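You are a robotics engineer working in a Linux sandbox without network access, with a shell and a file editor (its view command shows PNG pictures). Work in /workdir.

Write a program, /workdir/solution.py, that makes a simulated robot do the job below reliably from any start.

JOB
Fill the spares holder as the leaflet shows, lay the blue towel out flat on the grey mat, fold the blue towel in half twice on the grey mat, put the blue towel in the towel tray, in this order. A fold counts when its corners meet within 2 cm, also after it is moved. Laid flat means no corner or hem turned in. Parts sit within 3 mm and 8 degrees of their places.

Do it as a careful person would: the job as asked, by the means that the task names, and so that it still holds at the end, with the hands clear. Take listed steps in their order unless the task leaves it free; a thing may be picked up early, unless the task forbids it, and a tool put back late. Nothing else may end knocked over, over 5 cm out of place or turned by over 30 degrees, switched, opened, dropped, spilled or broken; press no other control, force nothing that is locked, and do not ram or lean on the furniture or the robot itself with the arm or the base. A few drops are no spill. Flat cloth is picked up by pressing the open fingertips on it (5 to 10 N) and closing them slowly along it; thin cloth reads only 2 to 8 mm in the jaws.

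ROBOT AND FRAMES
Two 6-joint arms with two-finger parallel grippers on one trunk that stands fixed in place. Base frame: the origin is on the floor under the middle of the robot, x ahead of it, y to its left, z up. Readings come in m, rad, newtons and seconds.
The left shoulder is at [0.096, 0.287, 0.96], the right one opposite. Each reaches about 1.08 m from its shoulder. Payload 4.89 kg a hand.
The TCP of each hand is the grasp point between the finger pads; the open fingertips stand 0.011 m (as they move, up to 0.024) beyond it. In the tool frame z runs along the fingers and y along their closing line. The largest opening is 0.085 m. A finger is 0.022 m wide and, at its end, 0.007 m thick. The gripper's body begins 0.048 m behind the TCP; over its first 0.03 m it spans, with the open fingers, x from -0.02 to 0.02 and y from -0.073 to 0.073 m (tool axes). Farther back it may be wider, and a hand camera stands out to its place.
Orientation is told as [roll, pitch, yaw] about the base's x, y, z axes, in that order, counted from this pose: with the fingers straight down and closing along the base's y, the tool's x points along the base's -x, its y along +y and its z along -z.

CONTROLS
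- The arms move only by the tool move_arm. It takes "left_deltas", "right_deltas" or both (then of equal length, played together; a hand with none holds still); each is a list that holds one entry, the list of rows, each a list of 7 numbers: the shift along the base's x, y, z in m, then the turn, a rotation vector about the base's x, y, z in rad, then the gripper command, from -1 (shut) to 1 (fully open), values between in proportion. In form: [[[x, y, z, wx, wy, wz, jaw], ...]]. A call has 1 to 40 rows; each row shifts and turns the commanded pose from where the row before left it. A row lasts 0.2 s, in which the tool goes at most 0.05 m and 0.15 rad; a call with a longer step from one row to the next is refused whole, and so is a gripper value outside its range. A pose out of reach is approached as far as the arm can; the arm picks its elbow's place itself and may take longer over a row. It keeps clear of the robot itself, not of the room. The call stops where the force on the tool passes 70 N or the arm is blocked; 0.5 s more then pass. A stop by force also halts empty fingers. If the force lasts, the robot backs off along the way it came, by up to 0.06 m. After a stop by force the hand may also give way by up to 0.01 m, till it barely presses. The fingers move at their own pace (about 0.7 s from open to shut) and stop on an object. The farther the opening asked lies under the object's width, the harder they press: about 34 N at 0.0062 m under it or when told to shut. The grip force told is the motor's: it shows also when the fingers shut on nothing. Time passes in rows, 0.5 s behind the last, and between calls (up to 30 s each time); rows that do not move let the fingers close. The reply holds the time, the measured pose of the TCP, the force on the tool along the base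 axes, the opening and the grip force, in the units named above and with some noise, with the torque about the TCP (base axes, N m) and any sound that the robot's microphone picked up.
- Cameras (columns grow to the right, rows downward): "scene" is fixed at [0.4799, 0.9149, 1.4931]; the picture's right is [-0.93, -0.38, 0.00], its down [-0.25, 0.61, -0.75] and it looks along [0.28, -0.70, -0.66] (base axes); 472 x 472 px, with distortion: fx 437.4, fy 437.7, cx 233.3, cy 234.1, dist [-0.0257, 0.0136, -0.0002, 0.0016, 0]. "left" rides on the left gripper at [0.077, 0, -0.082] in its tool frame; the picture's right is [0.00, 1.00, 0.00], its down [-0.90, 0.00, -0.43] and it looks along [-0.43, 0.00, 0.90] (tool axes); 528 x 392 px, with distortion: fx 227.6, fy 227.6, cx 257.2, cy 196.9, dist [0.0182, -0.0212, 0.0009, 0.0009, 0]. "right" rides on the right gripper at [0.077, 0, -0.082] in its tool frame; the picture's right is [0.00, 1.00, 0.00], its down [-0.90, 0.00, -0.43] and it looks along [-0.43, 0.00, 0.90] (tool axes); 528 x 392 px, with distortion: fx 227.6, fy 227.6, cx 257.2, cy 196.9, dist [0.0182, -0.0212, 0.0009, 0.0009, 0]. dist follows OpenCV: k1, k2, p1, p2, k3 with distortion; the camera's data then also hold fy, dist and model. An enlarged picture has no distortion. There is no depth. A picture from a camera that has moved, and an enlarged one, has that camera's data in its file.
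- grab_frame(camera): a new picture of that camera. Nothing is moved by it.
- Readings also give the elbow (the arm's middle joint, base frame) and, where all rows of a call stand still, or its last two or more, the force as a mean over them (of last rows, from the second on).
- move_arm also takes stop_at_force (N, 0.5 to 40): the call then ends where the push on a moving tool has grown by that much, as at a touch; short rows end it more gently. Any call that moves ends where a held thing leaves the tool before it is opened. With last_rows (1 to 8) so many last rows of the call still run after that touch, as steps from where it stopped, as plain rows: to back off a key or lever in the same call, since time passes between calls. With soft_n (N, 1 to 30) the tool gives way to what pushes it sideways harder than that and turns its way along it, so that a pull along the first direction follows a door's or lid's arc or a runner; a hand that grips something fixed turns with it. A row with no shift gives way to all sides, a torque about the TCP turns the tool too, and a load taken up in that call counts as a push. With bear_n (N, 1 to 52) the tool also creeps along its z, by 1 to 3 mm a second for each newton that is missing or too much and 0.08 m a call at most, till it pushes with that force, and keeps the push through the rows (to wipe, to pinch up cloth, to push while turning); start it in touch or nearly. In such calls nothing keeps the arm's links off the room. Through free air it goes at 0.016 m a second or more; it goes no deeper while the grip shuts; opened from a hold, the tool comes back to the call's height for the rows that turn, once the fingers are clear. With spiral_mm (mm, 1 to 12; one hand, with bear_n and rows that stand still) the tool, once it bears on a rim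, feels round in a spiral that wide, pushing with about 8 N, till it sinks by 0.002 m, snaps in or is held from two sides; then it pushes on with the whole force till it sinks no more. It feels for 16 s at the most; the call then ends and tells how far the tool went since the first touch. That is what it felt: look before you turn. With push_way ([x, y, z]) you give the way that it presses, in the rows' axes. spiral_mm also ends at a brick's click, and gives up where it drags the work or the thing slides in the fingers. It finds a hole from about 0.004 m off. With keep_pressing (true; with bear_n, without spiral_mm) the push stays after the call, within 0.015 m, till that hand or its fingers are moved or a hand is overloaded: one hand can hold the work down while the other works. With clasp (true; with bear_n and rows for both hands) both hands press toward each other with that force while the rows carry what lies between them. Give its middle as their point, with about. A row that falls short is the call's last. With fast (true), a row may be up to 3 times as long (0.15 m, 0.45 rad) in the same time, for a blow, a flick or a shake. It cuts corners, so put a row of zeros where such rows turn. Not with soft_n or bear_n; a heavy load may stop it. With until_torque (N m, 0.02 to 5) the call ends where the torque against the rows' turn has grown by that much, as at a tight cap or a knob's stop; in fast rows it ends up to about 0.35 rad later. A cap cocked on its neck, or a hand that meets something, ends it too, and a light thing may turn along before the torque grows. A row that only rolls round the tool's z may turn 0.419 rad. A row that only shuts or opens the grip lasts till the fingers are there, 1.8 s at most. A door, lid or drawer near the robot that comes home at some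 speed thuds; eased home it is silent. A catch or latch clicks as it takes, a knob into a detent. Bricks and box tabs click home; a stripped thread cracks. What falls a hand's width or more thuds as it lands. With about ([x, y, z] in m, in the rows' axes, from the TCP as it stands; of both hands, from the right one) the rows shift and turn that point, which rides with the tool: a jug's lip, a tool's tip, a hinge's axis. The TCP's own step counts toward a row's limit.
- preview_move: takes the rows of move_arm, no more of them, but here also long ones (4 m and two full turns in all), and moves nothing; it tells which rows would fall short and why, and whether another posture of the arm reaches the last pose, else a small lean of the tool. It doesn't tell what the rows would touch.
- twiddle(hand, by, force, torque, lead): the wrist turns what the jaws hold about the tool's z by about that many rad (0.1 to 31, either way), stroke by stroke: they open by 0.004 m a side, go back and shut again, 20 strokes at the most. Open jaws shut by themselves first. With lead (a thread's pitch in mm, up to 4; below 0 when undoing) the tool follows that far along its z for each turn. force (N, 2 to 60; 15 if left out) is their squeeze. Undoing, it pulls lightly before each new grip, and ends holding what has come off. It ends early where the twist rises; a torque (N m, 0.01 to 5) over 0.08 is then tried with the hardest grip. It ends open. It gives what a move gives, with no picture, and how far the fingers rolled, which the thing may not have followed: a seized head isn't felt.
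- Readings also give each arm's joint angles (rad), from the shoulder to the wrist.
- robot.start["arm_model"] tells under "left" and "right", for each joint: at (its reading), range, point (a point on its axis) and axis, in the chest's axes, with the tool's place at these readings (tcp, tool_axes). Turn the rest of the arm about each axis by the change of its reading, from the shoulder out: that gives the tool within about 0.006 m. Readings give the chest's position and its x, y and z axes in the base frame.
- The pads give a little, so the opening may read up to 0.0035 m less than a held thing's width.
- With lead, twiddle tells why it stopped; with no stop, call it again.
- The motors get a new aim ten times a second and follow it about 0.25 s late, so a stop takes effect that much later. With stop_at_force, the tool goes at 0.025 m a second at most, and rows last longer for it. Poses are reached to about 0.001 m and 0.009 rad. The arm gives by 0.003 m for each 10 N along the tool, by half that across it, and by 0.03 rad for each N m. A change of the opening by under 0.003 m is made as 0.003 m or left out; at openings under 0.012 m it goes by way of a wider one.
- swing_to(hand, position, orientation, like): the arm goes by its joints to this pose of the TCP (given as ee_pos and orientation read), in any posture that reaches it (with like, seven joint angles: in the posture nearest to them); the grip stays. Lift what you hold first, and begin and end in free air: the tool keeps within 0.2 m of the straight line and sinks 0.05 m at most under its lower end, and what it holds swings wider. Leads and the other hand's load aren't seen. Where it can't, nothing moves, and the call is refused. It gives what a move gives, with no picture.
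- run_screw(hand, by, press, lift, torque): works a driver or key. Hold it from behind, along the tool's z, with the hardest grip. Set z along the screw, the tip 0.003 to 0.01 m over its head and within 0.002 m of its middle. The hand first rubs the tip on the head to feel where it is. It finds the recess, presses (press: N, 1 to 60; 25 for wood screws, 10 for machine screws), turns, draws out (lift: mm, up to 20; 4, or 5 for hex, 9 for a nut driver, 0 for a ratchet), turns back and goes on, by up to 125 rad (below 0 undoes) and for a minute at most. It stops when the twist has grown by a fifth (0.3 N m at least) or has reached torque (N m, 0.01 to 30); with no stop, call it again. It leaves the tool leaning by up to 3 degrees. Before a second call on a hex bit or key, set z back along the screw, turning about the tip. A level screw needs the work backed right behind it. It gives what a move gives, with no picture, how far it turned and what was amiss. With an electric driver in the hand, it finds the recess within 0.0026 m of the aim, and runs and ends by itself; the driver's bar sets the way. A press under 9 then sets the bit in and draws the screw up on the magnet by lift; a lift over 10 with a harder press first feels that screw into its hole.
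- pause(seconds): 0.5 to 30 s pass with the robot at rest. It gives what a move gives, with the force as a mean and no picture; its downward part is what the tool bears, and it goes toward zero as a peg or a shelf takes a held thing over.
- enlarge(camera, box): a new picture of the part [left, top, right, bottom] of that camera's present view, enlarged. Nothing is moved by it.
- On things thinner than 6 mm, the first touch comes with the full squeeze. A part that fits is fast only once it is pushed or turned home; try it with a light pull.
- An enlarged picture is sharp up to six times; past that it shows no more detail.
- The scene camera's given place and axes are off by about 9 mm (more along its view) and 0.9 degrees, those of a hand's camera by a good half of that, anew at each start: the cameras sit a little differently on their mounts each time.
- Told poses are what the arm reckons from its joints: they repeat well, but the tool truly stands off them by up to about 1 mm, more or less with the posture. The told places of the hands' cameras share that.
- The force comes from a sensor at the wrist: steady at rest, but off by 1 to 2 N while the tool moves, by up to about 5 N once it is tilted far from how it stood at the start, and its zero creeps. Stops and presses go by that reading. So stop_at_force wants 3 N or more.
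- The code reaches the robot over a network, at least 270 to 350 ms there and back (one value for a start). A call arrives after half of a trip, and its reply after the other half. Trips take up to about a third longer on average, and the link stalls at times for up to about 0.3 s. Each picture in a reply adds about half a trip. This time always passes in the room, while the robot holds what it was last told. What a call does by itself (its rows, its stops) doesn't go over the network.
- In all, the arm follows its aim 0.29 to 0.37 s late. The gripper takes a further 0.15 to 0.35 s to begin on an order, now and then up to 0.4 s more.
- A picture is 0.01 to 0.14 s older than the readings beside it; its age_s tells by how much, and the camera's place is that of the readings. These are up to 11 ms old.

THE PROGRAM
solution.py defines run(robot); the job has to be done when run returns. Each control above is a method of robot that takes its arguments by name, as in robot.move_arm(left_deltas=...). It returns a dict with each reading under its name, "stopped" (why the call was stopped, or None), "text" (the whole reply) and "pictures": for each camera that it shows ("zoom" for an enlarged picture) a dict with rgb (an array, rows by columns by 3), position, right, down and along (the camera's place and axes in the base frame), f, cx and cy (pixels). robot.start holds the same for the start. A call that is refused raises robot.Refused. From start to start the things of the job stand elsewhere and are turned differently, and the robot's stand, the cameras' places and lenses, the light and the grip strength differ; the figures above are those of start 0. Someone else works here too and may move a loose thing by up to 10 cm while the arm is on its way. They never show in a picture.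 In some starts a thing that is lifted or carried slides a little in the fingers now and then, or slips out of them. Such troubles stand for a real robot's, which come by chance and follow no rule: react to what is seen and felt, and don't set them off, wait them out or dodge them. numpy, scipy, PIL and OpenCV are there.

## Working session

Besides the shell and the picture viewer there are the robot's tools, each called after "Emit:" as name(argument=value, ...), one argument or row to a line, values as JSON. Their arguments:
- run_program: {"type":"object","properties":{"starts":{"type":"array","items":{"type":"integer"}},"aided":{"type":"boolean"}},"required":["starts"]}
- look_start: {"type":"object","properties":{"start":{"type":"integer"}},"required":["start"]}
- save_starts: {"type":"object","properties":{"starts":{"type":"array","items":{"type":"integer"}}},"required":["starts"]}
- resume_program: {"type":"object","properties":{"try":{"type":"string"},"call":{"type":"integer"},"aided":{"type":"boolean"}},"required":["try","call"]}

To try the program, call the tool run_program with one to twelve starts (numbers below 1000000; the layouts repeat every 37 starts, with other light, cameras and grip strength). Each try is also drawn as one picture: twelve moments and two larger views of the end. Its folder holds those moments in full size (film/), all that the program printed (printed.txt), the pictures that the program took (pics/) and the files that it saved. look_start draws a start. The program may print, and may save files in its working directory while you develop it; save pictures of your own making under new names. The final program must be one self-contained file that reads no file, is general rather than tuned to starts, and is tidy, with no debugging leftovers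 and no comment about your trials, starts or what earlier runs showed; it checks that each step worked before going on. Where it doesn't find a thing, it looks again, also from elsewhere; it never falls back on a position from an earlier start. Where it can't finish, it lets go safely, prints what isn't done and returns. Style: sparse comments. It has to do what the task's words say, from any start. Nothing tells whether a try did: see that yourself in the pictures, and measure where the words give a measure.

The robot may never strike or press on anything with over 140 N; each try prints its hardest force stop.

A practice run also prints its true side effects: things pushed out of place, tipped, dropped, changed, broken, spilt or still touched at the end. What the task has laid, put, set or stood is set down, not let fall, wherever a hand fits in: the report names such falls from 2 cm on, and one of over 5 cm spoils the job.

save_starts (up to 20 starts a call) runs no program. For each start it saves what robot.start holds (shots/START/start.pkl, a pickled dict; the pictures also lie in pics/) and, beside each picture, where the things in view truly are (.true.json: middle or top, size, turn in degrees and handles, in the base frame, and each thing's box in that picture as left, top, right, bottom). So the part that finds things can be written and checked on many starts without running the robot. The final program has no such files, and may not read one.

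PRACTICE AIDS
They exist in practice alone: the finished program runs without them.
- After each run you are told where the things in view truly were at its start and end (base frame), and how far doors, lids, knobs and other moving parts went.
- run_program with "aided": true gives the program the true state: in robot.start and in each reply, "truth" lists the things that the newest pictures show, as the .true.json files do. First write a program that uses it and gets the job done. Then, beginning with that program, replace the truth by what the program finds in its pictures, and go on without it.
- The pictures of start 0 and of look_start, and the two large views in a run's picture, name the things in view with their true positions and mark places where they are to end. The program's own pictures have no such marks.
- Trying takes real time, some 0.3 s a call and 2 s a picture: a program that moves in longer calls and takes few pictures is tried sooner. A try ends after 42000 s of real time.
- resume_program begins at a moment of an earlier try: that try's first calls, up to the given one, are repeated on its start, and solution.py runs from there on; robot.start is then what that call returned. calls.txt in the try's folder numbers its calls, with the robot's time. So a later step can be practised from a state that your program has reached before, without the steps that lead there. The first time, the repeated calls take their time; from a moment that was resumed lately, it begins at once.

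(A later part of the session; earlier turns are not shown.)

```bash
cd /workdir; cat src/30_parts.py; cat src_v2/50_fold.py
```

```text
# log(red / green), log(blue / green) and log(brightness), all against the grey mat: means, then spreads
MATERIALS = {
    "table": ((-0.14, -0.15, -0.15), (0.045, 0.05, 0.4)),
    "shade": ((-0.14, -0.16, -0.8), (0.05, 0.06, 0.3)),
    "mat": ((0.0, 0.0, -0.1), (0.03, 0.03, 0.35)),
    "wood": ((0.27, -0.35, -0.2), (0.06, 0.08, 0.5)),
    "brass": ((0.26, -0.85, -0.4), (0.1, 0.22, 0.6)),
    "copper": ((0.48, -0.48, -0.1), (0.1, 0.14, 0.6)),
    "pink": ((0.38, -0.01, -0.3), (0.13, 0.08, 0.7)),
    "white": ((0.02, -0.11, 0.05), (0.045, 0.05, 0.5)),
    "black": ((-0.03, -0.14, -1.75), (0.13, 0.14, 0.35)),
}

# steps: (radius, from, to, material) up the axis; grip: (height of the fingertips, width there)
Kind = namedtuple("Kind", "name steps top bore grip")
WIDE_CUP = Kind("wide cup", ((0.015, 0, 0.027, "white"), (0.0115, 0.04, 0.048, "white")), "bright", 0.009, (0.018, 0.03))
GAS_LENS = Kind("gas lens", ((0.011, 0, 0.02, "brass"), (0.0047, 0.027, 0.0445, "copper")), "copper", 0, (0.029, 0.0095))
SMALL_CUP = Kind("small cup", ((0.009, 0, 0.027, "pink"), (0.0065, 0.038, 0.047, "pink")), "pink", 0.0042, (0.018, 0.018))
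BACK_CAP = Kind("back cap", ((0.0075, 0, 0.028, "black"), (0.004, 0.028, 0.042, "brass")), "brass", 0, (0.018, 0.015))

# the leaflet's plan, in its order: the part, and its hole from the holder's middle (back, left)
LEAFLET = [(kind, np.array([back, left])) for kind, back, lefts in (
    (WIDE_CUP, 0.024, (0.0884, 0.0402)), (GAS_LENS, 0.024, (-0.0047, -0.0465, -0.0884)),
    (SMALL_CUP, -0.024, (0.0884, 0.0443, 0.0004)), (BACK_CAP, -0.024, (-0.0445, -0.0884))) for left in lefts]
HOLDER = np.array([0.096, 0.23])
HOLDER_HEIGHT = 0.0185
HOLE_DEPTH = 0.0135

KINDS = (WIDE_CUP, GAS_LENS, SMALL_CUP, BACK_CAP)
Part = namedtuple("Part", "kind foot axis score")
Grip = namedtuple("Grip", "height width lean")
LEVEL_AXES = [np.append(heading(angle), 0) for angle in np.radians(np.arange(0, 360, 15))]


def ring(count, first=0.0, last=2 * np.pi):
    angles = first + (last - first) * (np.arange(count) + 0.5) / count
    return np.stack([np.cos(angles), np.sin(angles)], -1)


def sample(image, pixels):
    flat = pixels.reshape(-1, 2).astype(np.float32)
    sheet = np.resize(flat, (len(flat) // 1024 + 1, 1024, 2))
    found = cv2.remap(image, sheet, None, cv2.INTER_LINEAR).reshape(-1, *image.shape[2:])
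    return found[:len(flat)].reshape(*pixels.shape[:-1], *image.shape[2:])


class Sight:
    """A view sorted into materials, in which parts and holes can be found."""

    def __init__(self, view, grey):
        self.view = view
        colour = cv2.GaussianBlur(view.rgb.astype(np.float32), (0, 0), 0.6) / np.float32(grey) + 0.03
        self.tone = np.log(colour + 0.12)
        r, g, b = np.moveaxis(colour, -1, 0)
        values = np.log(np.dstack([r / g, b / g, (r + g + b) / 3]))
        odds = {name: np.exp(-0.5 * (((values - mean) / spread) ** 2).sum(-1)) for name, (mean, spread) in MATERIALS.items()}
        total = sum(odds.values()) + 0.003
        self.maps = {name: (odd / total).astype(np.float32) for name, odd in odds.items()}
        self.maps["ground"] = sum(self.maps[name] for name in ("table", "shade", "mat", "wood"))
        self.maps["bright"] = self.maps["white"] * np.clip(3 * values[..., 2] + 1.5, 0, 1).astype(np.float32)
        self.maps["dark"] = np.clip(-1.6 * values[..., 2] - 0.4, 0, 1).astype(np.float32)

    def frame(self, feet, axis):
        """Across the axis: the ways toward the camera and sideways."""
        side = np.cross(axis, self.view.place - feet)
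        side /= np.linalg.norm(side, axis=-1, keepdims=True)
        return np.stack([np.cross(side, axis), side, np.broadcast_to(axis, side.shape)], -2)

    def likeness(self, kind, feet, axis, lowest=0.0):
        """For each cue to such a part at each of the feet: how much of it shows, and how much is in view."""
        cues = []
        for radius, low, high, material in kind.steps:
            heights = np.linspace(max(low, lowest) + 0.002, high - 0.002, 3)
            cues.append((material, [(*xy, z) for xy in radius * ring(3, -1.3, 1.3) for z in heights]))
        if axis[2] > 0.5:
            cues.append((kind.top, [(*xy, high) for xy in ring(8) * (radius + kind.bore) / 2]))
            if kind.bore:
                cues.append(("dark", [(*xy, high) for xy in ring(4) * kind.bore / 2]))
            cues.append(("ground", [(*xy, lowest + 0.002) for xy in ring(6, -2, 2) * (kind.steps[0][0] + 0.004)]))
        else:
            cues += [("ground", [(0, side * (radius + 0.003), z) for z in np.linspace(low + 0.003, high, 3)])
                     for radius, low, high, _ in kind.steps for side in (1, -1)]
            cues += [("ground", [(0, side * 0.003, z) for side in (1, -1)]) for z in (-0.004 - kind.steps[0][0], high + 0.004 + radius)]
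        frames, shown = self.frame(feet, axis), []
        side_on = np.clip(2.5 * np.linalg.norm(np.cross(axis, self.view.place - feet), axis=1) / np.linalg.norm(self.view.place - feet, axis=1), 0, 1)
        for material, spots in cues:
            points = feet[:, None] + np.array(spots) @ frames
            clear = clear_of_fingers(self.view, points) * side_on[:, None] ** 2
            shown.append(((sample(self.maps[material], self.view.project(points)) * clear).mean(1), clear.mean(1)))
        return np.array(shown)

    def contrast(self, points, normals, shifts):
        """The strength of the edges along an outline, for each shift of it."""
        depth = np.linalg.norm(points.mean(0) - self.view.place)
        normals = normals * max(0.0004, 0.9 * depth / self.view.matrix[0, 0])
        pixels = [self.view.project(points + shifts[:, None] + sign * normals) for sign in (1, -1)]
        inside = np.all((pixels[0] > 2) & (pixels[0] < np.array(self.tone.shape[1::-1]) - 3), (0, 2))
        step = np.linalg.norm(sample(self.tone, pixels[0]) - sample(self.tone, pixels[1]), axis=-1)
        return np.tanh(step[:, inside] / 0.7).mean(1) if inside.any() else np.zeros(len(shifts))

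    def best_shift(self, points, normals, reach, ways=np.eye(3)[:2]):
        shift = np.zeros(3)
        for half, cell in ((reach, 0.0004), (0.0005, 0.0001)):
            steps = np.arange(-half, half + cell / 2, cell)
            shifts = shift + np.stack(np.meshgrid(*[steps] * len(ways)), -1).reshape(-1, len(ways)) @ ways
            strength = self.contrast(points, normals, shifts)
            shift = shifts[np.argmax(strength)]
        return shift, strength.max()

    def outline(self, kind, foot, axis=UP, top=True, below=1.0):
        """Points on a part's visible edges, with their outward normals."""
        spots = []
        for radius, low, high, _ in kind.steps:
            heights = np.arange(low + 0.001, min(high, below), 0.002)
            spots += [(0, s * radius, z, 0, s, 0) for z in heights for s in (1, -1)]
        if top:
            spots += [(*(way * r), high, *way, 0) for r in (radius, kind.bore) if r for way in ring(32)]
        spots += [(*(way * kind.steps[0][0]), 0, *way, 0) for way in ring(20, -1.3, 1.3)]
        spots, frame = np.array(spots), self.frame(foot, axis)
        return foot + spots[:, :3] @ frame, spots[:, 3:] @ frame


def agreement(sights, kind, feet, axis, lowest=0.0):
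    shown = np.sum([s.likeness(kind, feet, axis, lowest) for s in sights], 0)
    cues = shown[:, 0] / np.maximum(shown[:, 1], 0.6)
    strict = 0.5 if axis[2] else 0.7
    return np.minimum((1 - strict) * cues.mean(0) + strict * cues.min(0), 0.99)


def find_parts(sights, kind, ground, axes=(UP,)):
    """Those points of the ground at which the sights agree on a part of this kind, the best first."""
    radius, _, high, material = kind.steps[0]
    found = []
    for axis in axes:
        feet = ground + UP * radius * (1 - axis[2])
        fronts = [feet + axis * high / 2 + radius * s.frame(feet, axis)[:, 0] for s in sights]
        feet = feet[np.max([sample(s.maps[material], s.view.project(p)) for s, p in zip(sights, fronts)], 0) > 0.3]
        if len(feet):
            scores = agreement(sights, kind, feet, axis)
            found += [Part(kind, foot, axis, score) for foot, score in zip(feet, scores) if score > 0.4]
    return apart(found)


def middle_of(part):
    return part.foot + part.axis * 0.02


def apart(parts):
    """The best of those parts that claim the same spot."""
    kept = []
    for part in sorted(parts, key=lambda p: -p.score):
        if all(distance(middle_of(part)[:2], middle_of(k)[:2]) > 0.004 + part.kind.steps[0][0] + 0.8 * k.kind.steps[0][0] for k in kept):
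            kept.append(part)
    return kept


def gap_to_box(points, middle, way, half):
    """Distances of points from a rectangle whose first side runs along way."""
    local = (np.atleast_2d(points)[:, :2] - middle[:2]) @ np.array([way, across(way)]).T
    return np.linalg.norm(np.maximum(abs(local) - half, 0), axis=1)


class HolderWork:
    """Fills the spares holder with the left hand."""

    hand = "left"

    def __init__(self, arms, bench):
        self.arms, self.bench = arms, bench
        self.top = bench.table_z + HOLDER_HEIGHT
        self.grid = Grid(bench.mat + [-0.01, 0.3], np.array([0.25, 0.36]), 0.002)
        self.middle = self.turn = self.spots = self.held = None
        self.parts, self.filled = [], {}

    def note(self, *a):
        pass

    def hole(self, index):
        back, left = LEAFLET[index][1]
        return np.array([*(self.middle + back * heading(self.turn) + left * across(heading(self.turn))), self.top])

    def sight(self, point=None, half=110):
        """An enlarged picture round the point, or of all that the fingers leave free."""
        view = self.arms.look(self.hand, [82, 0, 442, 270]) if point is None else self.arms.look_at(self.hand, point, half)
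        return Sight(view, self.bench.grey[self.hand])

    def locate_holder(self, sights):
        wood = np.max([s.view.plan(self.grid, self.top, s.maps["wood"]) for s in sights], 0)
        wood = np.min([np.where(clear_of_fingers(s.view, self.grid.points(self.top)), s.view.plan(self.grid, self.top, 1 - s.maps["table"] - s.maps["mat"]), 1)
                       for s in sights] + [wood], 0)
        fill = ndimage.uniform_filter(wood, np.round(HOLDER / self.grid.cell).astype(int) | 1, mode="constant")
        best = np.unravel_index(np.argmax(fill), fill.shape)
        if fill[best] < 0.5:
            raise Trouble("the holder was not found")
        self.middle = self.grid.place(best[::-1])
        fits = []
        for self.turn in np.radians(np.arange(-3, 3.1, 0.5)):
            fits.append((*sights[0].best_shift(*self.rims(), 0.006), self.turn))
        shift, _, self.turn = max(fits, key=lambda fit: fit[1])
        self.middle = self.middle + shift[:2]

    def rims(self, near=None):
        """The rims of the empty holes, with their normals."""
        ways = np.c_[ring(24), np.zeros(24)]
        empty = [k for k in range(len(LEAFLET)) if k not in self.filled and (near is None or distance(self.hole(k), near) < 0.07)]
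        points = [self.hole(k) + ways * (LEAFLET[k][0].steps[0][0] + 0.0003) for k in empty]
        return np.concatenate(points), np.tile(ways, (len(empty), 1))

    def ground(self, sights):
        """The points of the table, the mat and the holder on which a part could stand."""
        points = self.grid.points(0)
        on_holder = gap_to_box(points.reshape(-1, 3), self.middle, heading(self.turn), HOLDER / 2).reshape(self.grid.shape) < 0.003
        points[..., 2] = np.where(on_holder, self.top, self.bench.floor(points))
        green = np.max([s.view.plan(self.grid, self.bench.table_z, s.maps["table"] + s.maps["shade"]) for s in sights], 0)
        level = ndimage.binary_opening(green > 0.6, iterations=2) | (points[..., 2] > self.bench.table_z)
        level = cv2.morphologyEx(np.pad(level, 40).astype(np.uint8), cv2.MORPH_CLOSE, np.ones((31, 31)))[40:-40, 40:-40]
        return points[ndimage.binary_erosion(level, iterations=4)]

    def survey(self):
        """Look at the holder and the parts from several sides."""
        arms, sights = self.arms, []
        for offset, yaw in (((-0.14, 0.38), 0.0), ((-0.04, 0.2), 1.3), ((-0.07, 0.48), -1.1), ((-0.16, 0.12), 0.0)):
            arms.move({self.hand: pose(self.bench.mat + offset, self.bench.table_z + 0.26, yaw, heading(yaw) * 0.15), self.hand + "_width": FULL_OPEN})
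            sights.append(self.sight())
        if self.spots is None:
            self.locate_holder(sights)
            self.spots = self.ground(sights)
        seats = [Part(kind, self.hole(k) - UP * HOLE_DEPTH, UP, 1.0) for k, (kind, _) in enumerate(LEAFLET)]
        scores = [agreement(sights, seat.kind, seat.foot[None], UP, HOLE_DEPTH)[0] for seat in seats]
        self.filled = {k: seat for k, seat in enumerate(seats) if scores[k] > 0.33}
        self.parts = self.loose([p for kind in KINDS for p in find_parts(sights, kind, self.spots)])
        sure = [p.kind for p in [*self.parts, *self.filled.values()] if p.score > 0.48]
        missing = [kind for kind in KINDS if sure.count(kind) < sum(k is kind for k, _ in LEAFLET)]
        self.parts = self.loose(self.parts + [p for kind in missing for p in find_parts(sights, kind, self.spots, LEVEL_AXES)])
        self.note("parts", self.parts)
        self.note("seats", np.array(scores))

    def loose(self, found):
        """Those of the found parts that aren't in the holder."""
        return [p for p in apart([*self.filled.values(), *found]) if p.score < 1]

    def look_closer(self, part):
        """The part's exact place as seen from above it; its neighbours are noted anew."""
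        sight = self.sight(middle_of(part))
        near = self.spots[np.linalg.norm(self.spots - part.foot, axis=1) < 0.065]
        seen = self.loose([p for kind in KINDS for p in find_parts([sight], kind, near)])
        axes = [axis for axis in LEVEL_AXES if abs(axis @ part.axis) > 0.85]
        again = [p for p in (find_parts([sight], part.kind, near, axes) if axes else seen)
                 if p.kind is part.kind and distance(middle_of(p), middle_of(part)) < (0.02 if axes else 0.008)]
        self.parts = [p for p in apart(self.parts + seen) if distance(middle_of(p), middle_of(part)) > 0.014]
        if not again:
            raise Trouble(f"the {part.kind.name} is no longer where it was")
        if axes:
            return again[0]
        return again[0]._replace(foot=again[0].foot + sight.best_shift(*sight.outline(part.kind, again[0].foot), 0.004)[0])

    def room(self, xy, yaw, width, others, holder):
        """The least gap between the open fingers and the things round them."""
        gaps, way = [0.012], heading(yaw)
        for side in (1, -1):
            finger, half = xy + side * across(way) * (width / 2 + 0.0055), np.array([0.011, 0.0055])
            gaps += [gap_to_box(p.foot + p.axis * along, finger, way, half)[0] - p.kind.steps[0][0] for p in others for along in (0, 0.04)]
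            if holder:
                corners = finger + (np.array([[1, 1], [1, -1], [-1, 1], [-1, -1]]) * half) @ np.array([way, across(way)])
                gaps.append(gap_to_box(corners, self.middle, heading(self.turn), HOLDER / 2).min() * 4 - 0.01)
        return min(gaps)

    def at(self, foot, grip, yaw):
        """The pose that holds, with this grip, an upright part whose foot is there."""
        p = tip_pose(foot[:2], foot[2] + grip.height, yaw, heading(yaw) * grip.lean, grip.width)
        return shifted(p, heading(yaw) * 0.01 * np.sin(grip.lean))

    def best_yaw(self, foot, grip, width, others):
        """The yaw with the most room at which the hand reaches down to the foot; and its merit."""
        radial, options = bearing(self.arms.outward(self.hand, foot)), [(-1.0, 0.0)]
        low = foot[2] + grip.height < self.top + 0.0015
        for turn in np.radians(np.arange(-90, 91, 10)):
            p = self.at(foot, grip, radial + turn)
            if min(self.arms.spare_reach(self.hand, raised(p, dz)) for dz in (0, 0.07)) > 0.012:
                options.append((self.room(foot[:2], radial + turn, width, others, low) - 0.003 * abs(turn), radial + turn))
        return max(options)

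    def plan_grip(self, part, index):
        """Merit, grip, and the yaws for picking the part and for setting it into its hole."""
        others = [p for p in self.parts if p is not part] + list(self.filled.values())
        plans = []
        for lean, higher in itertools.product((0.0, 0.12, 0.25, 0.4), (0.0, 0.003)):
            grip = Grip(part.kind.grip[0] + higher, part.kind.grip[1], lean)
            pick = self.best_yaw(part.foot, grip, part.kind.steps[0][0] * 2 + 0.007, others)
            put = self.best_yaw(self.hole(index) - UP * HOLE_DEPTH, grip, grip.width + 0.006, others)
            plans.append((min(pick[0], put[0]) + 0.1 * (pick[0] + put[0]) - 0.02 * lean - 2 * higher, grip, pick[1], put[1]))
        return max(plans)

    def travel(self, goal, width=None):
        """Rise, then go over the parts to the goal."""
        arms, hand = self.arms, self.hand
        up = raised(arms.aim[hand], max(goal[2] - arms.aim[hand][2], 0))
        return arms.move({hand: up, "step": 0.025}, {hand: goal, hand + "_width": arms.opening[hand] if width is None else width, "step": 0.04})

    def clamp(self, kind, spot, width, play=0.007):
        """Lower the open fingers round a part and shut them."""
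        arms, hand = self.arms, self.hand
        clear = self.bench.table_z + 0.057 - fingertips(spot, width)[2]
        arms.move({hand: raised(spot, clear + 0.024), hand + "_width": kind.steps[0][0] * 2 + play, "rows": 2}, {hand: raised(spot, clear)})
        if arms.move({hand: spot, "step": 0.005}, stop_at_force=5) and arms.aim[hand][2] > spot[2] + 0.002:
            raise Trouble(f"the fingers met something beside the {kind.name}")
        arms.move({hand + "_width": 0.0})
        self.held = kind
        self.note("held", arms.width(hand), width)
        if abs(arms.width(hand) - width) > 0.005:
            self.release()
            raise Trouble(f"the {kind.name} is not in the fingers")

    def carry(self, goal):
        stopped = self.travel(goal)
        if self.arms.width(self.hand) < 0.004:
            kind, self.held = self.held, None
            raise Trouble(f"the {kind.name} slipped from the fingers")
        if stopped:
            raise Trouble(stopped)

    def touch_down(self, most):
        self.arms.move({self.hand: raised(self.arms.aim[self.hand], -most), "step": 0.0015}, stop_at_force=4)

    def release(self):
        """Open a little and rise clear of the parts."""
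        arms, hand = self.arms, self.hand
        rise = max(self.bench.table_z + 0.085 - fingertips(arms.aim[hand])[2], 0)
        arms.move({hand + "_width": max(arms.width(hand) + 0.006, 0.016)}, {hand: raised(arms.aim[hand], rise), "step": 0.02})
        self.held = None

    def free_spot(self):
        spots = [np.array([*(self.bench.mat + offset), self.bench.mat_z]) for offset in ((-0.13, 0.06), (-0.06, 0.1), (-0.14, 0.13))]
        return max(spots, key=lambda spot: min([0.12] + [distance(p.foot, spot) for p in self.parts]))

    def put_aside(self):
        """Stand what is still held on the mat."""
        arms, hand = self.arms, self.hand
        if self.held and arms.width(hand) > 0.004:
            spot = self.free_spot()
            yaw = bearing(arms.outward(hand, spot))
            down = tip_pose(spot[:2], spot[2] + self.held.grip[0] + 0.018, yaw, heading(yaw) * np.hypot(*arms.aim[hand][4:]), 0.02)
            self.travel(raised(down, 0.05))
            arms.move({hand: down, "step": 0.02})
            self.touch_down(0.045)
        self.release()

    def pick(self, part, index):
        merit, grip, yaw, put_yaw = self.plan_grip(part, index)
        if merit < -0.5:
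            raise Trouble(f"a {part.kind.name} is out of reach")
        self.travel(raised(self.at(part.foot, grip, yaw), 0.08 - grip.height), 0.06)
        part = self.look_closer(part)
        width, others = part.kind.steps[0][0] * 2 + 0.007, self.parts + list(self.filled.values())
        if self.room(part.foot[:2], yaw, width, others, False) < min(merit, 0.002):
            yaw = self.best_yaw(part.foot, grip, width, others)[1]
        self.note("pick", part.kind.name, part.foot, part.score, merit, np.array(grip), yaw, put_yaw)
        self.clamp(part.kind, self.at(part.foot, grip, yaw), grip.width)
        return grip, put_yaw

    def insert(self, index, grip, yaw):
        arms, hand, kind = self.arms, self.hand, self.held
        foot = np.array([*self.hole(index)[:2], self.bench.table_z + 0.066])
        self.carry(self.at(foot, grip, yaw))
        sight = self.sight(foot - UP * 0.012, 80)
        shift, _ = sight.best_shift(*self.rims(self.hole(index)), 0.003)
        slide, seen = sight.best_shift(*sight.outline(kind, foot, top=False, below=0.012), 0.012, UP[None])
        self.note("hole", shift * 1000, "slide", slide[2] * 1000, seen, arms.width(hand))
        rim = self.at(self.hole(index) + shift, grip, yaw)
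        arms.move({hand: shifted(arms.aim[hand], shift)}, {hand: raised(rim, 0.004 - min(slide[2], 0)), "step": 0.02})
        for spiral in (3, 6):
            arms.move({hand: arms.aim[hand], "rows": 8}, bear_n=8, push_way=[0, 0, -1], spiral_mm=spiral)
            sunk = rim[2] - arms.aim[hand][2]
            if sunk > HOLE_DEPTH - 0.003:
                break
        self.note("sunk", (rim[:3] - arms.aim[hand][:3]) * 1000)
        if sunk - min(slide[2] + 0.003, 0) < 0.006:
            raise Trouble(f"the {kind.name} did not go into its hole")
        self.release()
        self.filled[index] = Part(kind, self.hole(index) - UP * HOLE_DEPTH, UP, 1.0)

    def stand_up(self, part):
        """Bring a fallen part to the mat, take it aslant there and set it on its foot."""
        arms, hand, width = self.arms, self.hand, part.kind.steps[0][0] * 2

        def across_body(part, dz=0.0):
            radial = bearing(arms.outward(hand, part.foot))
            yaw = radial + wrap(bearing(part.axis) - radial, np.pi)
            way = heading(yaw) * np.sign(heading(yaw) @ heading(radial))
            return arms.tips(hand, (part.foot + 0.013 * part.axis)[:2], part.foot[2] - width / 2 + 0.0015 + dz, yaw, width=width, way=way)

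        self.travel(across_body(part, 0.085), 0.06)
        part = self.look_closer(part)
        self.note("pick", part.kind.name, middle_of(part), part.score, part.axis)
        self.clamp(part.kind, across_body(part), width, 0.011)
        spot = self.free_spot()
        axis = across(arms.outward(hand, spot))
        sense = np.sign(heading(arms.aim[hand][3]) @ part.axis[:2])
        yaw, slant = bearing(sense * axis), (0.96 if sense > 0 else 0.61)
        level = tip_pose(spot[:2], spot[2] + 0.004, yaw, np.zeros(2), width)
        level[4:] = Rotation.from_euler("z", yaw - arms.aim[hand][3]).apply([*arms.aim[hand][4:], 0])[:2]
        self.carry(raised(level, 0.085))
        arms.move({hand: raised(level, 0.008), "step": 0.025})
        self.touch_down(0.015)
        self.held = None
        aslant = tip_pose(spot[:2], spot[2] + 0.0015, yaw, -axis * slant, width)
        arms.move({hand + "_width": width + 0.007}, {hand: raised(aslant, 0.003), "rows": 8}, {hand: aslant}, {hand + "_width": 0.0})
        upright = tip_pose(spot[:2], spot[2] + 0.02, yaw, axis * (np.pi / 2 - slant), width)
        if arms.width(hand) > width - 0.005:
            arms.move({hand: raised(aslant, 0.03), "step": 0.015}, {hand: raised(upright, 0.01)}, {hand: upright})
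            self.touch_down(0.02)
        self.release()

    def fill(self):
        """Set the parts into their holes in the leaflet's order, until a look shows them all there."""
        for _ in range(14):
            try:
                self.survey()
                empty = [index for index in range(len(LEAFLET)) if index not in self.filled]
                if not empty:
                    return
                for index in empty:
                    kind = LEAFLET[index][0]
                    choices = [p for p in self.parts if p.kind is kind]
                    if not choices:
                        raise Trouble(f"no {kind.name} was found")
                    part = max(choices, key=lambda p: min(p.score, 0.55) + (self.plan_grip(p, index)[0] if p.axis[2] else -0.05))
                    if not part.axis[2]:
                        self.stand_up(part)
                        break
                    self.insert(index, *self.pick(part, index))
            except Trouble as trouble:
                print("holder:", trouble)
                self.note("trouble", str(trouble))
                self.put_aside()
        raise Trouble("the spares holder is not filled")


class Folding(TowelWork):
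    """Folds the flat towel twice and brings it to the tray."""

    def swing(self, goals, turns, z, leans=None):
        """Carry the held edge over in a low arc."""
        arms = self.arms
        starts = {h: fingertips(arms.aim[h])[:2] for h in goals}
        arc = ((0.15, 0.045), (0.35, 0.085), (0.55, 0.09), (0.8, 0.035), (0.92, 0.008), (1, 0))
        self.carry(*({**{h: arms.tips(h, starts[h] + part * (goals[h] - starts[h]), z + height, arms.aim[h][3] + part * turns[h],
                                      leans[h] if leans else (0, 0)) for h in goals}, "step": 0.025} for part, height in arc))

    def first_fold(self, shape):
        """The far hem comes onto the near hem."""
        corners = shape.named()
        near = self.look_at_tips({h: (tip, way, 0.0) for h, (tip, way, _) in self.corner_edges(corners, "near").items()})
        depths = self.take_corners(corners, "far")
        goals = {h: tip + way * (depths[h] + (0.005 if h == "right" else 0)) for h, (tip, way, _) in near.items()}
        self.swing(goals, {h: -SIDE[h] * np.pi / 2 for h in HANDS}, self.mat_z + 0.008)
        self.note("peek", HANDS)
        self.wipe_out({h: -near[h][1] for h in HANDS}, max(depths.values()), self.mat_z + 0.004)
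        return {h: near[h][0] for h in HANDS}

    def lean(self, hand, lean):
        """Lean the hand about its fingertips."""
        tips = fingertips(self.arms.aim[hand])
        self.carry({hand: self.arms.tips(hand, tips[:2], tips[2], lean=lean)})

    def second_fold(self, shape, depth=0.032):
        """The right end comes onto the left end; the left hand takes the corners, the right hand the crease."""
        arms, corners = self.arms, shape.named()
        ways = self.diagonals(corners, "near")
        arms.move({"right": self.bench.aside("right")})
        target = self.look_at_tips({"left": (corners["near", "left"], ways["left"], 0.0)})["left"][0]
        edges = self.look_at_tips({"left": (corners["near", "right"], ways["right"], bearing(ways["right"]) - np.pi / 2)})
        self.scoop(edges, depth, 2)
        self.note("peek", ["left"])
        if "left" not in self.holding:
            raise Trouble("the towel's corners would not be picked up")
        leans = {"left": (0.55, -0.2), "right": (0.0, 0.1)}
        self.lean("left", leans["left"])
        start, end = (unit(corners["far", h] - corners["near", h]) for h in ("right", "left"))
        crease = corners["far", "right"] - 0.02 * start
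        arms.move({"right": arms.tips("right", crease + [0, -0.1], self.mat_z + 0.12, 0)})
        self.scoop({"right": (crease, across(start), bearing(start))}, 0.028, 2)
        if "right" not in self.holding:
            raise Trouble("the towel's crease would not be picked up")
        goals = {"left": target + ways["left"] * depth,
                 "right": target + end * (distance(edges["left"][0], crease)) - across(end) * 0.028}
        turn = wrap(bearing(end) - bearing(start))
        self.swing(goals, {"left": np.pi / 2 + turn, "right": turn}, self.mat_z + 0.012, leans)
        self.wipe_out({"right": across(end)}, 0.028, self.mat_z + 0.009)
        arms.move({"right": shifted(arms.aim["right"], (0, -0.15), 0.05)}, {"right": self.bench.aside("right")})
        self.lean("left", (0, 0))
        self.note("peek", ["left"])
        self.wipe_out({"left": -ways["left"]}, depth, self.mat_z + 0.008)

    def find_tray(self):
        grid = Grid(self.mat + [0.12, -0.38], np.array([0.26, 0.3]), 0.002)
        for offset in ((-0.02, -0.33), (0.02, -0.42), (-0.08, -0.25)):
            view = self.look_from("right", offset, 0.3)
            middle, score = find_rectangle([view], grid, self.table_z + TRAY_RIM, TRAY)
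            self.note("tray", middle, score)
            if score > 0.4:
                return middle, view
        raise Trouble("the tray was not found")

    def to_tray(self, shape, tray, depth=0.04):
        """Draw the folded towel by its closed corner over the rim, so that it keeps its shape."""
        arms, corners = self.arms, shape.named()
        into = self.diagonals(corners, "far")["right"]
        edges = self.look_at_tips({"right": (corners["far", "right"], into, bearing(into) - np.pi / 2)})
        self.scoop(edges, depth, 4)
        if "right" not in self.holding:
            raise Trouble("the folded towel would not be picked up")
        start = edges["right"][0] + into * depth
        goal = tray - into * (distance(corners["far", "right"], corners["near", "left"]) / 2 + 0.008 - depth)
        way, length = unit(goal - start), distance(goal, start)
        path = ((length - 0.08, 0.05), (0.26, 0.075), (0.12, 0.065), (0.03, 0.03), (0, 0.02))
        self.carry(*({"right": arms.tips("right", goal - way * min(back, length), self.table_z + height), "step": 0.025} for back, height in path))
        self.wipe_out({"right": -into}, depth - 0.008, self.table_z + 0.013)
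```

```bash
cd /workdir; ls runs | tail -14; for s in 7 16; do d=$(ls -d runs/027_start$s); grep -n '# mounts' $d/log.txt | cut -c1-330; grep -E '# (survey|result|box|trouble)' $d/log.txt | cut -c1-200; awk '/wall/{w=$4;t=$6;n=$1} /# survey/{print n,w,t}' $d/log.txt | tr '\n' ';'; echo; done; cat t_dry5.py t_dry.py; cat ed.py sm.sh dm.py pk.py
```

```text
026_start6
026_start7
027_start1
027_start16
027_start17
027_start18
027_start2
027_start20
027_start21
027_start3
027_start4
027_start5
027_start6
027_start7
20:# mounts {'left': [0.00048, 0.00503, -0.00267, -0.00395, -0.00572, -0.01338], 'right': [0.00192, -0.001, 0.00792, -0.00466, -0.00278, -0.0085]} grey {'left': [107.0, 111.0, 110.0], 'right': [126.0, 131.0, 129.0]} mat [0.8200000000000001, 0.0]
# survey 137 share 0.257 truth 0.27
# survey 148 share 0.420 truth 0.42
# survey 168 share 0.528 truth 0.48
# survey 186 share 0.866 truth 0.86 | 3/12 z2 | 21/47 z1 | 3/2 z1 | 13/12 z1 [257 268 263 297] skew -5 mid [-33  18] 
# survey 210 share 0.985 truth 0.98 | -2/3 z10 | 4/2 z1 | 4/4 z1 | 3/0 z2 [275 311 279 307] skew 9 mid [-20  -6] FLAT
# survey 225 share 0.511 truth 0.51
# result fold1 225 gaps [2, 7, 271, 271, 276, 276] [[-1, -1, 1], [1, 5, 1], [-4, 0, 1], [-2, -1, 3]]
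# box [164. 278.] 0.511
# survey 245 share 0.449 truth 0.43
# result overhang 245 gaps [14, 32, 266, 268, 270, 273] [[3, -4, -26], [0, 3, -31], [-2, 1, -17], [21, -7, 0]]
# box [152. 282.] 0.449
# survey 270 share 0.255 truth 0.25
# result fold2 270 gaps [12, 19, 20, 47, 53, 62] [[10, 5, 4], [-1, 1, 1], [10, -13, 11], [57, -17, 13]]
# box [146. 166.] 0.255
# result tray 285 gaps [6, 32, 35, 37, 57, 59] [[-78, 93, 3], [-82, 88, 3], [-66, 61, 8], [-29, 63, 4]]
137 278 [[0.69,;148 339 [[0.774,;168 478 [[0.772,;186 614 [[0.931,;210 785 [[0.961,;225 899 [[0.661,;245 1054 [[0.589,;270 1360 [[0.658,;
20:# mounts {'left': [0.00492, -0.00136, -0.00908, 0.00197, 0.00134, 0.00135], 'right': [-0.00271, -0.00349, -0.00012, -0.00565, -0.0024, 0.0064]} grey {'left': [141.0, 143.0, 145.0], 'right': [147.0, 157.0, 164.0]} mat [0.8200000000000001, 0.050000000000000044]
# survey 137 share 0.260 truth 0.25
# survey 148 share 0.459 truth 0.46
# survey 170 share 0.717 truth 0.68
# survey 189 share 0.913 truth 0.9 | 6/13 z1 | 6/15 z1 | 12/9 z1 | 1/3 z1 [271 245 263 310] skew -23 mid [-39   9] 
# survey 210 share 0.983 truth 0.96 | 6/18 z14 | 5/2 z1 | 4/4 z1 | 6/5 z1 [277 302 276 312] skew 8 mid [8 8] 
# survey 232 share 0.793 truth 0.8
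# survey 252 share 0.962 truth 0.94 | 4/1 z3 | 3/2 z4 | 5/4 z1 | 0/14 z1 [277 274 316 276] skew 33 mid [-29 -10] 
# survey 277 share 0.696 truth 0.71
# survey 295 share 0.992 truth 0.99 | -1/1 z8 | 6/4 z1 | 5/4 z1 | 8/6 z3 [277 314 277 315] skew -15 mid [-17 -19] FLAT
# survey 310 share 0.519 truth 0.51
# result fold1 310 gaps [3, 8, 270, 270, 277, 277] [[-1, -2, 1], [1, 1, 1], [-2, 1, 2], [3, 5, 3]]
# box [164. 281.] 0.519
# survey 331 share 0.467 truth 0.44
# result overhang 331 gaps [17, 18, 267, 271, 272, 277] [[3, -3, -16], [1, 8, -14], [14, 12, -3], [14, 2, -3]]
# box [155. 279.] 0.467
# survey 356 share 0.252 truth 0.26
# result fold2 356 gaps [8, 26, 27, 28, 31, 43] [[-1, 1, 1], [26, 9, 1], [28, 10, 9], [39, -14, 3]]
# box [144. 170.] 0.252
# result tray 371 gaps [11, 16, 31, 35, 37, 38] [[-80, 85, 1], [-87, 77, 1], [-53, 74, 10], [-53, 60, 3]]
137 284 [[0.692,;148 357 [[0.793,;170 527 [[0.811,;189 686 [[0.951,;210 843 [[0.967,;232 989 [[0.89,;252 1131 [[0.927,;277 1316 [[0.885,;295 1440 [[0.961,;310 1537 [[0.664,;331 1686 [[0.581,;356 1922 [[0.65,;
from t_dry import *
for mat in ((0.871,-0.1),(0.871,0.1),(0.821,0.0),(0.821,-0.1),(0.821,0.1)):
    A,B=setup(mat); S=Spreading(A,B); F=Folding(A,B); print(mat)
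    A.robot.thing=lambda n:{'own_corners':[[0,0,0]]*4,'lies_open':1,'top_z':0,'top':[0,0,0]}
    def att(name,fn):
        try: fn()
        except Trouble as e: print(name,L,W,'TROUBLE',e)
    L=W=0
    poly[0]=[(0.06,0.0),(-0.15,0.0),(-0.2,-0.42),(-0.02,-0.2)]; att('open_out',lambda:S.open_out(S.survey())); S.set_down()
    for L,W in (TOWEL,TOWEL[::-1],(0.3,0.225)):
        poly[0]=rect(-.175,L-.175,-W/2-.01,W/2-.01); c=S.survey().named()
        att('square',lambda:S.comb({h:c['far',h] for h in HANDS})); S.set_down()
        for top in HANDS:
            poly[0]=rect(-.175,L-.175,-W/2-.01,W/2-.01); c=S.survey().named()
            att('diamond '+top,lambda:S.comb({h:c['far',h] for h in HANDS},top)); S.set_down()
            s=-SIDE[top]; t=np.array([.07,s*.03]); a=np.array([-.707,s*.707])*W; b=np.array([-.707,-s*.707])*L
            poly[0]=[t,t+a,t+a+b,t+b][::int(s)]; sh=S.survey()
            att('comb',lambda:S.comb({OTHER[top]: sh.tip(np.array([1.0, 0])), top: sh.tip(np.array([0, SIDE[top]]))})); S.set_down()
        if W<.25: continue
        poly[0]=rect(-.175,L-.175,-W/2-.01,W/2-.01)
        att('fold1',lambda:F.first_fold(F.survey()))
        poly[0]=rect(-L/2-.0,-.0,-W/2,W/2); att('overhang',lambda:F.overhang(F.survey())); F.set_down()
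        poly[0]=rect(-.246,L/2-.246,-W/2,W/2); att('fold2',lambda:F.second_fold(F.survey(x=-.22))); F.set_down()
        poly[0]=rect(-.147,L/2-.147,-.09,W/2-.09); att('tray',lambda:F.to_tray(F.survey(),F.find_tray()[0]))
"""Dry run of the towel code on drawn pictures: catches coding errors and unreachable poses."""
import sys, os; sys.path.insert(0,'/workdir'); os.chdir('/tmp/m')
from solution import *
import solution
from mock import Mock
poly=[None]; MATXY=[None]
def pics(s,cam,box):
    R=Rotation.from_euler('xyz',s.r[cam+'_orientation']).as_matrix()@TOOL_DOWN
    ax=CAMERA_AXES@R.T
    f,cx,cy,w,h=228.,262.,196.,528,392
    if box is not None:
        k=528/(box[2]-box[0]); f*=k; cx=(cx-box[0])*k; cy=(cy-box[1])*k; h=int((box[3]-box[1])*k)
    p=dict(position=np.array(s.r[cam+'_ee_pos'])+R@CAMERA_PLACE,right=ax[0],down=ax[1],along=ax[2],f=f,cx=cx,cy=cy,rgb=np.zeros((h,w,3),np.uint8))
    v=View(p); xy=v.on_level(np.dstack(np.meshgrid(np.arange(w),np.arange(h))).astype(float),0.746)
    img=np.zeros((h,w,3),np.uint8); img[:]=(90,125,95)
    img[np.abs(xy-MATXY[0]).max(-1)<0.195]=(130,130,130)
    img[np.all(np.abs(xy-MATXY[0]-[0.15,-0.345])<TRAY/2,-1)]=(60,60,62)
    P=np.array(poly[0])+MATXY[0]; ins=np.ones((h,w),bool)
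    for a,b in zip(P,np.roll(P,-1,0)): ins&=((xy-a)@across(b-a))>0
    img[ins]=(60,100,190); p['rgb']=img; p['truth']=[]; return p
def rect(x0,x1,y0,y1): return [(x1,y1),(x0,y1),(x0,y0),(x1,y0)]
def setup(mat):
    MATXY[0]=np.array(mat); m=Mock(1,pics)
    return resume(m,f"# mounts {{'left':[0]*6,'right':[0]*6}} grey {{'left':np.array([130.]*3),'right':np.array([130.]*3)}} mat {list(mat)}")
def attempt(name,fn):
    try: fn(); print(name,'ok')
    except Trouble as e: print(name,'TROUBLE',e)
if __name__=='__main__':
  for mat in ((0.871,-0.1),(0.871,0.1),(0.821,0.0)):
    A,B=setup(mat); S=Spreading(A,B); F=Folding(A,B); print(mat)
    poly[0]=rect(-0.2,-0.04,-0.45,-0.28); attempt('open_out',lambda:S.open_out(S.survey())); S.set_down()
    poly[0]=[(0.0,0.0),(-0.15,-0.1),(-0.1,-0.42),(-0.02,-0.2)]; attempt('open_out',lambda:S.open_out(S.survey())); S.set_down()
    for L,W in (TOWEL,TOWEL[::-1]):
        poly[0]=rect(-L/2,L/2,-W/2-.01,W/2-.01); [(attempt('lay_again',lambda:S.lay_again(S.survey(),e)),S.set_down()) for e in ('near','far')]
        attempt('flat',lambda:print(S.lay_flat(1).share))
        attempt('fold1',lambda:F.first_fold(F.survey()))
        poly[0]=rect(-L/2,0,-W/2,W/2); attempt('fold2',lambda:F.second_fold(F.survey()))
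        poly[0]=rect(-L/2,0,-.1,W/2-.1); attempt('tray',lambda:F.to_tray(F.survey(),F.find_tray()[0]))
class Ed:
    def __init__(s,p): s.p='/workdir/'+p; s.s=open(s.p).read()
    def rep(s,a,b):
        assert s.s.count(a)>=1,a
        s.s=s.s.replace(a,b); return s
    def between(s,a,b,new):
        i=s.s.index(a); j=s.s.index(b,i) if b else len(s.s); s.s=s.s[:i]+new+s.s[j:]; return s
    def save(s): open(s.p,'w').write(s.s)
#!/bin/bash
# sm.sh RUN [pattern]: compact notes per start
P=${2:-'survey.*\||corner|trouble|length|share 0.[6-9]|result'}
for d in $(ls -d runs/$1_start* | sort -V); do echo "== ${d##*start}"; grep -h '^#' $d/log.txt | grep -E "$P" | sed -E 's/^# //; s/survey/S/; s/share //; s/^corner //; s/ mid .*//; s/length [0-9]+/L/; s/true //; s/truth/t/; s/short /s/; s/cut /c/; s/ side /,/; s/ z /z/; s/left/l/; s/right/r/; s/ first//; s/ ironed/I/' | cut -c1-150 | awk '/^(L|[0-9]+ [lr])/{printf "%s; ",$0; n=1; next}{if(n)print ""; n=0; print}END{if(n)print ""}'; done
"""dm.py cols scale run:first:count ... -> montage of survey dumps"""
import sys,glob,os,cv2,numpy as np
from mont import montage
out=[]
for a in sys.argv[3:]:
    run,first,count=(a.split(':')+['0','99'])[:3] if a.count(':')==0 else a.split(':')
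    fs=sorted(glob.glob(f'runs/{run[:3]}_start{run[4:]}/d_*.png'))[int(first):][:int(count)]
    for f in fs:
        im=cv2.imread(f)[...,::-1]
        out.append((np.clip(im.astype(float)*1.35,0,255).astype(np.uint8),run+' '+f.split('d_')[1][:-4]))
if os.path.exists('view/a.png'): os.remove('view/a.png')
montage([s[0] for s in out],'view/a.png',int(sys.argv[1]),float(sys.argv[2]),[s[1] for s in out])
"""pk.py cols scale run:first:last ... -> the program's pictures between two calls"""
from off import *
import os
out=[]
for a in sys.argv[3:]:
    run,lo,hi=a.split(':')
    for f in sorted(glob.glob(f'runs/{run[:3]}_start{run[4:]}/p*.pkl')):
        n=int(os.path.basename(f)[1:].split('_')[0])
        if not int(lo)<=n<=int(hi): continue
        v,tr=load(f); im=np.clip(v.rgb.astype(float)*1.35,0,255).astype(np.uint8)
        t=thing(tr or [],'blue towel')
        if t:
            for k,p in enumerate(v.project(np.array(t['own_corners']))):
                if abs(p).max()<3000: cv2.circle(im,tuple(np.int32(p)),5,(255,0,0),1); cv2.putText(im,str(k),tuple(np.int32(p+5)),0,0.5,(255,255,0))
        out.append((cv2.resize(im,(528,392)),run+' '+os.path.basename(f)[1:-4]))
if os.path.exists('view/a.png'): os.remove('view/a.png')
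montage([s[0] for s in out],'view/a.png',int(sys.argv[1]),float(sys.argv[2]),[s[1] for s in out])
```

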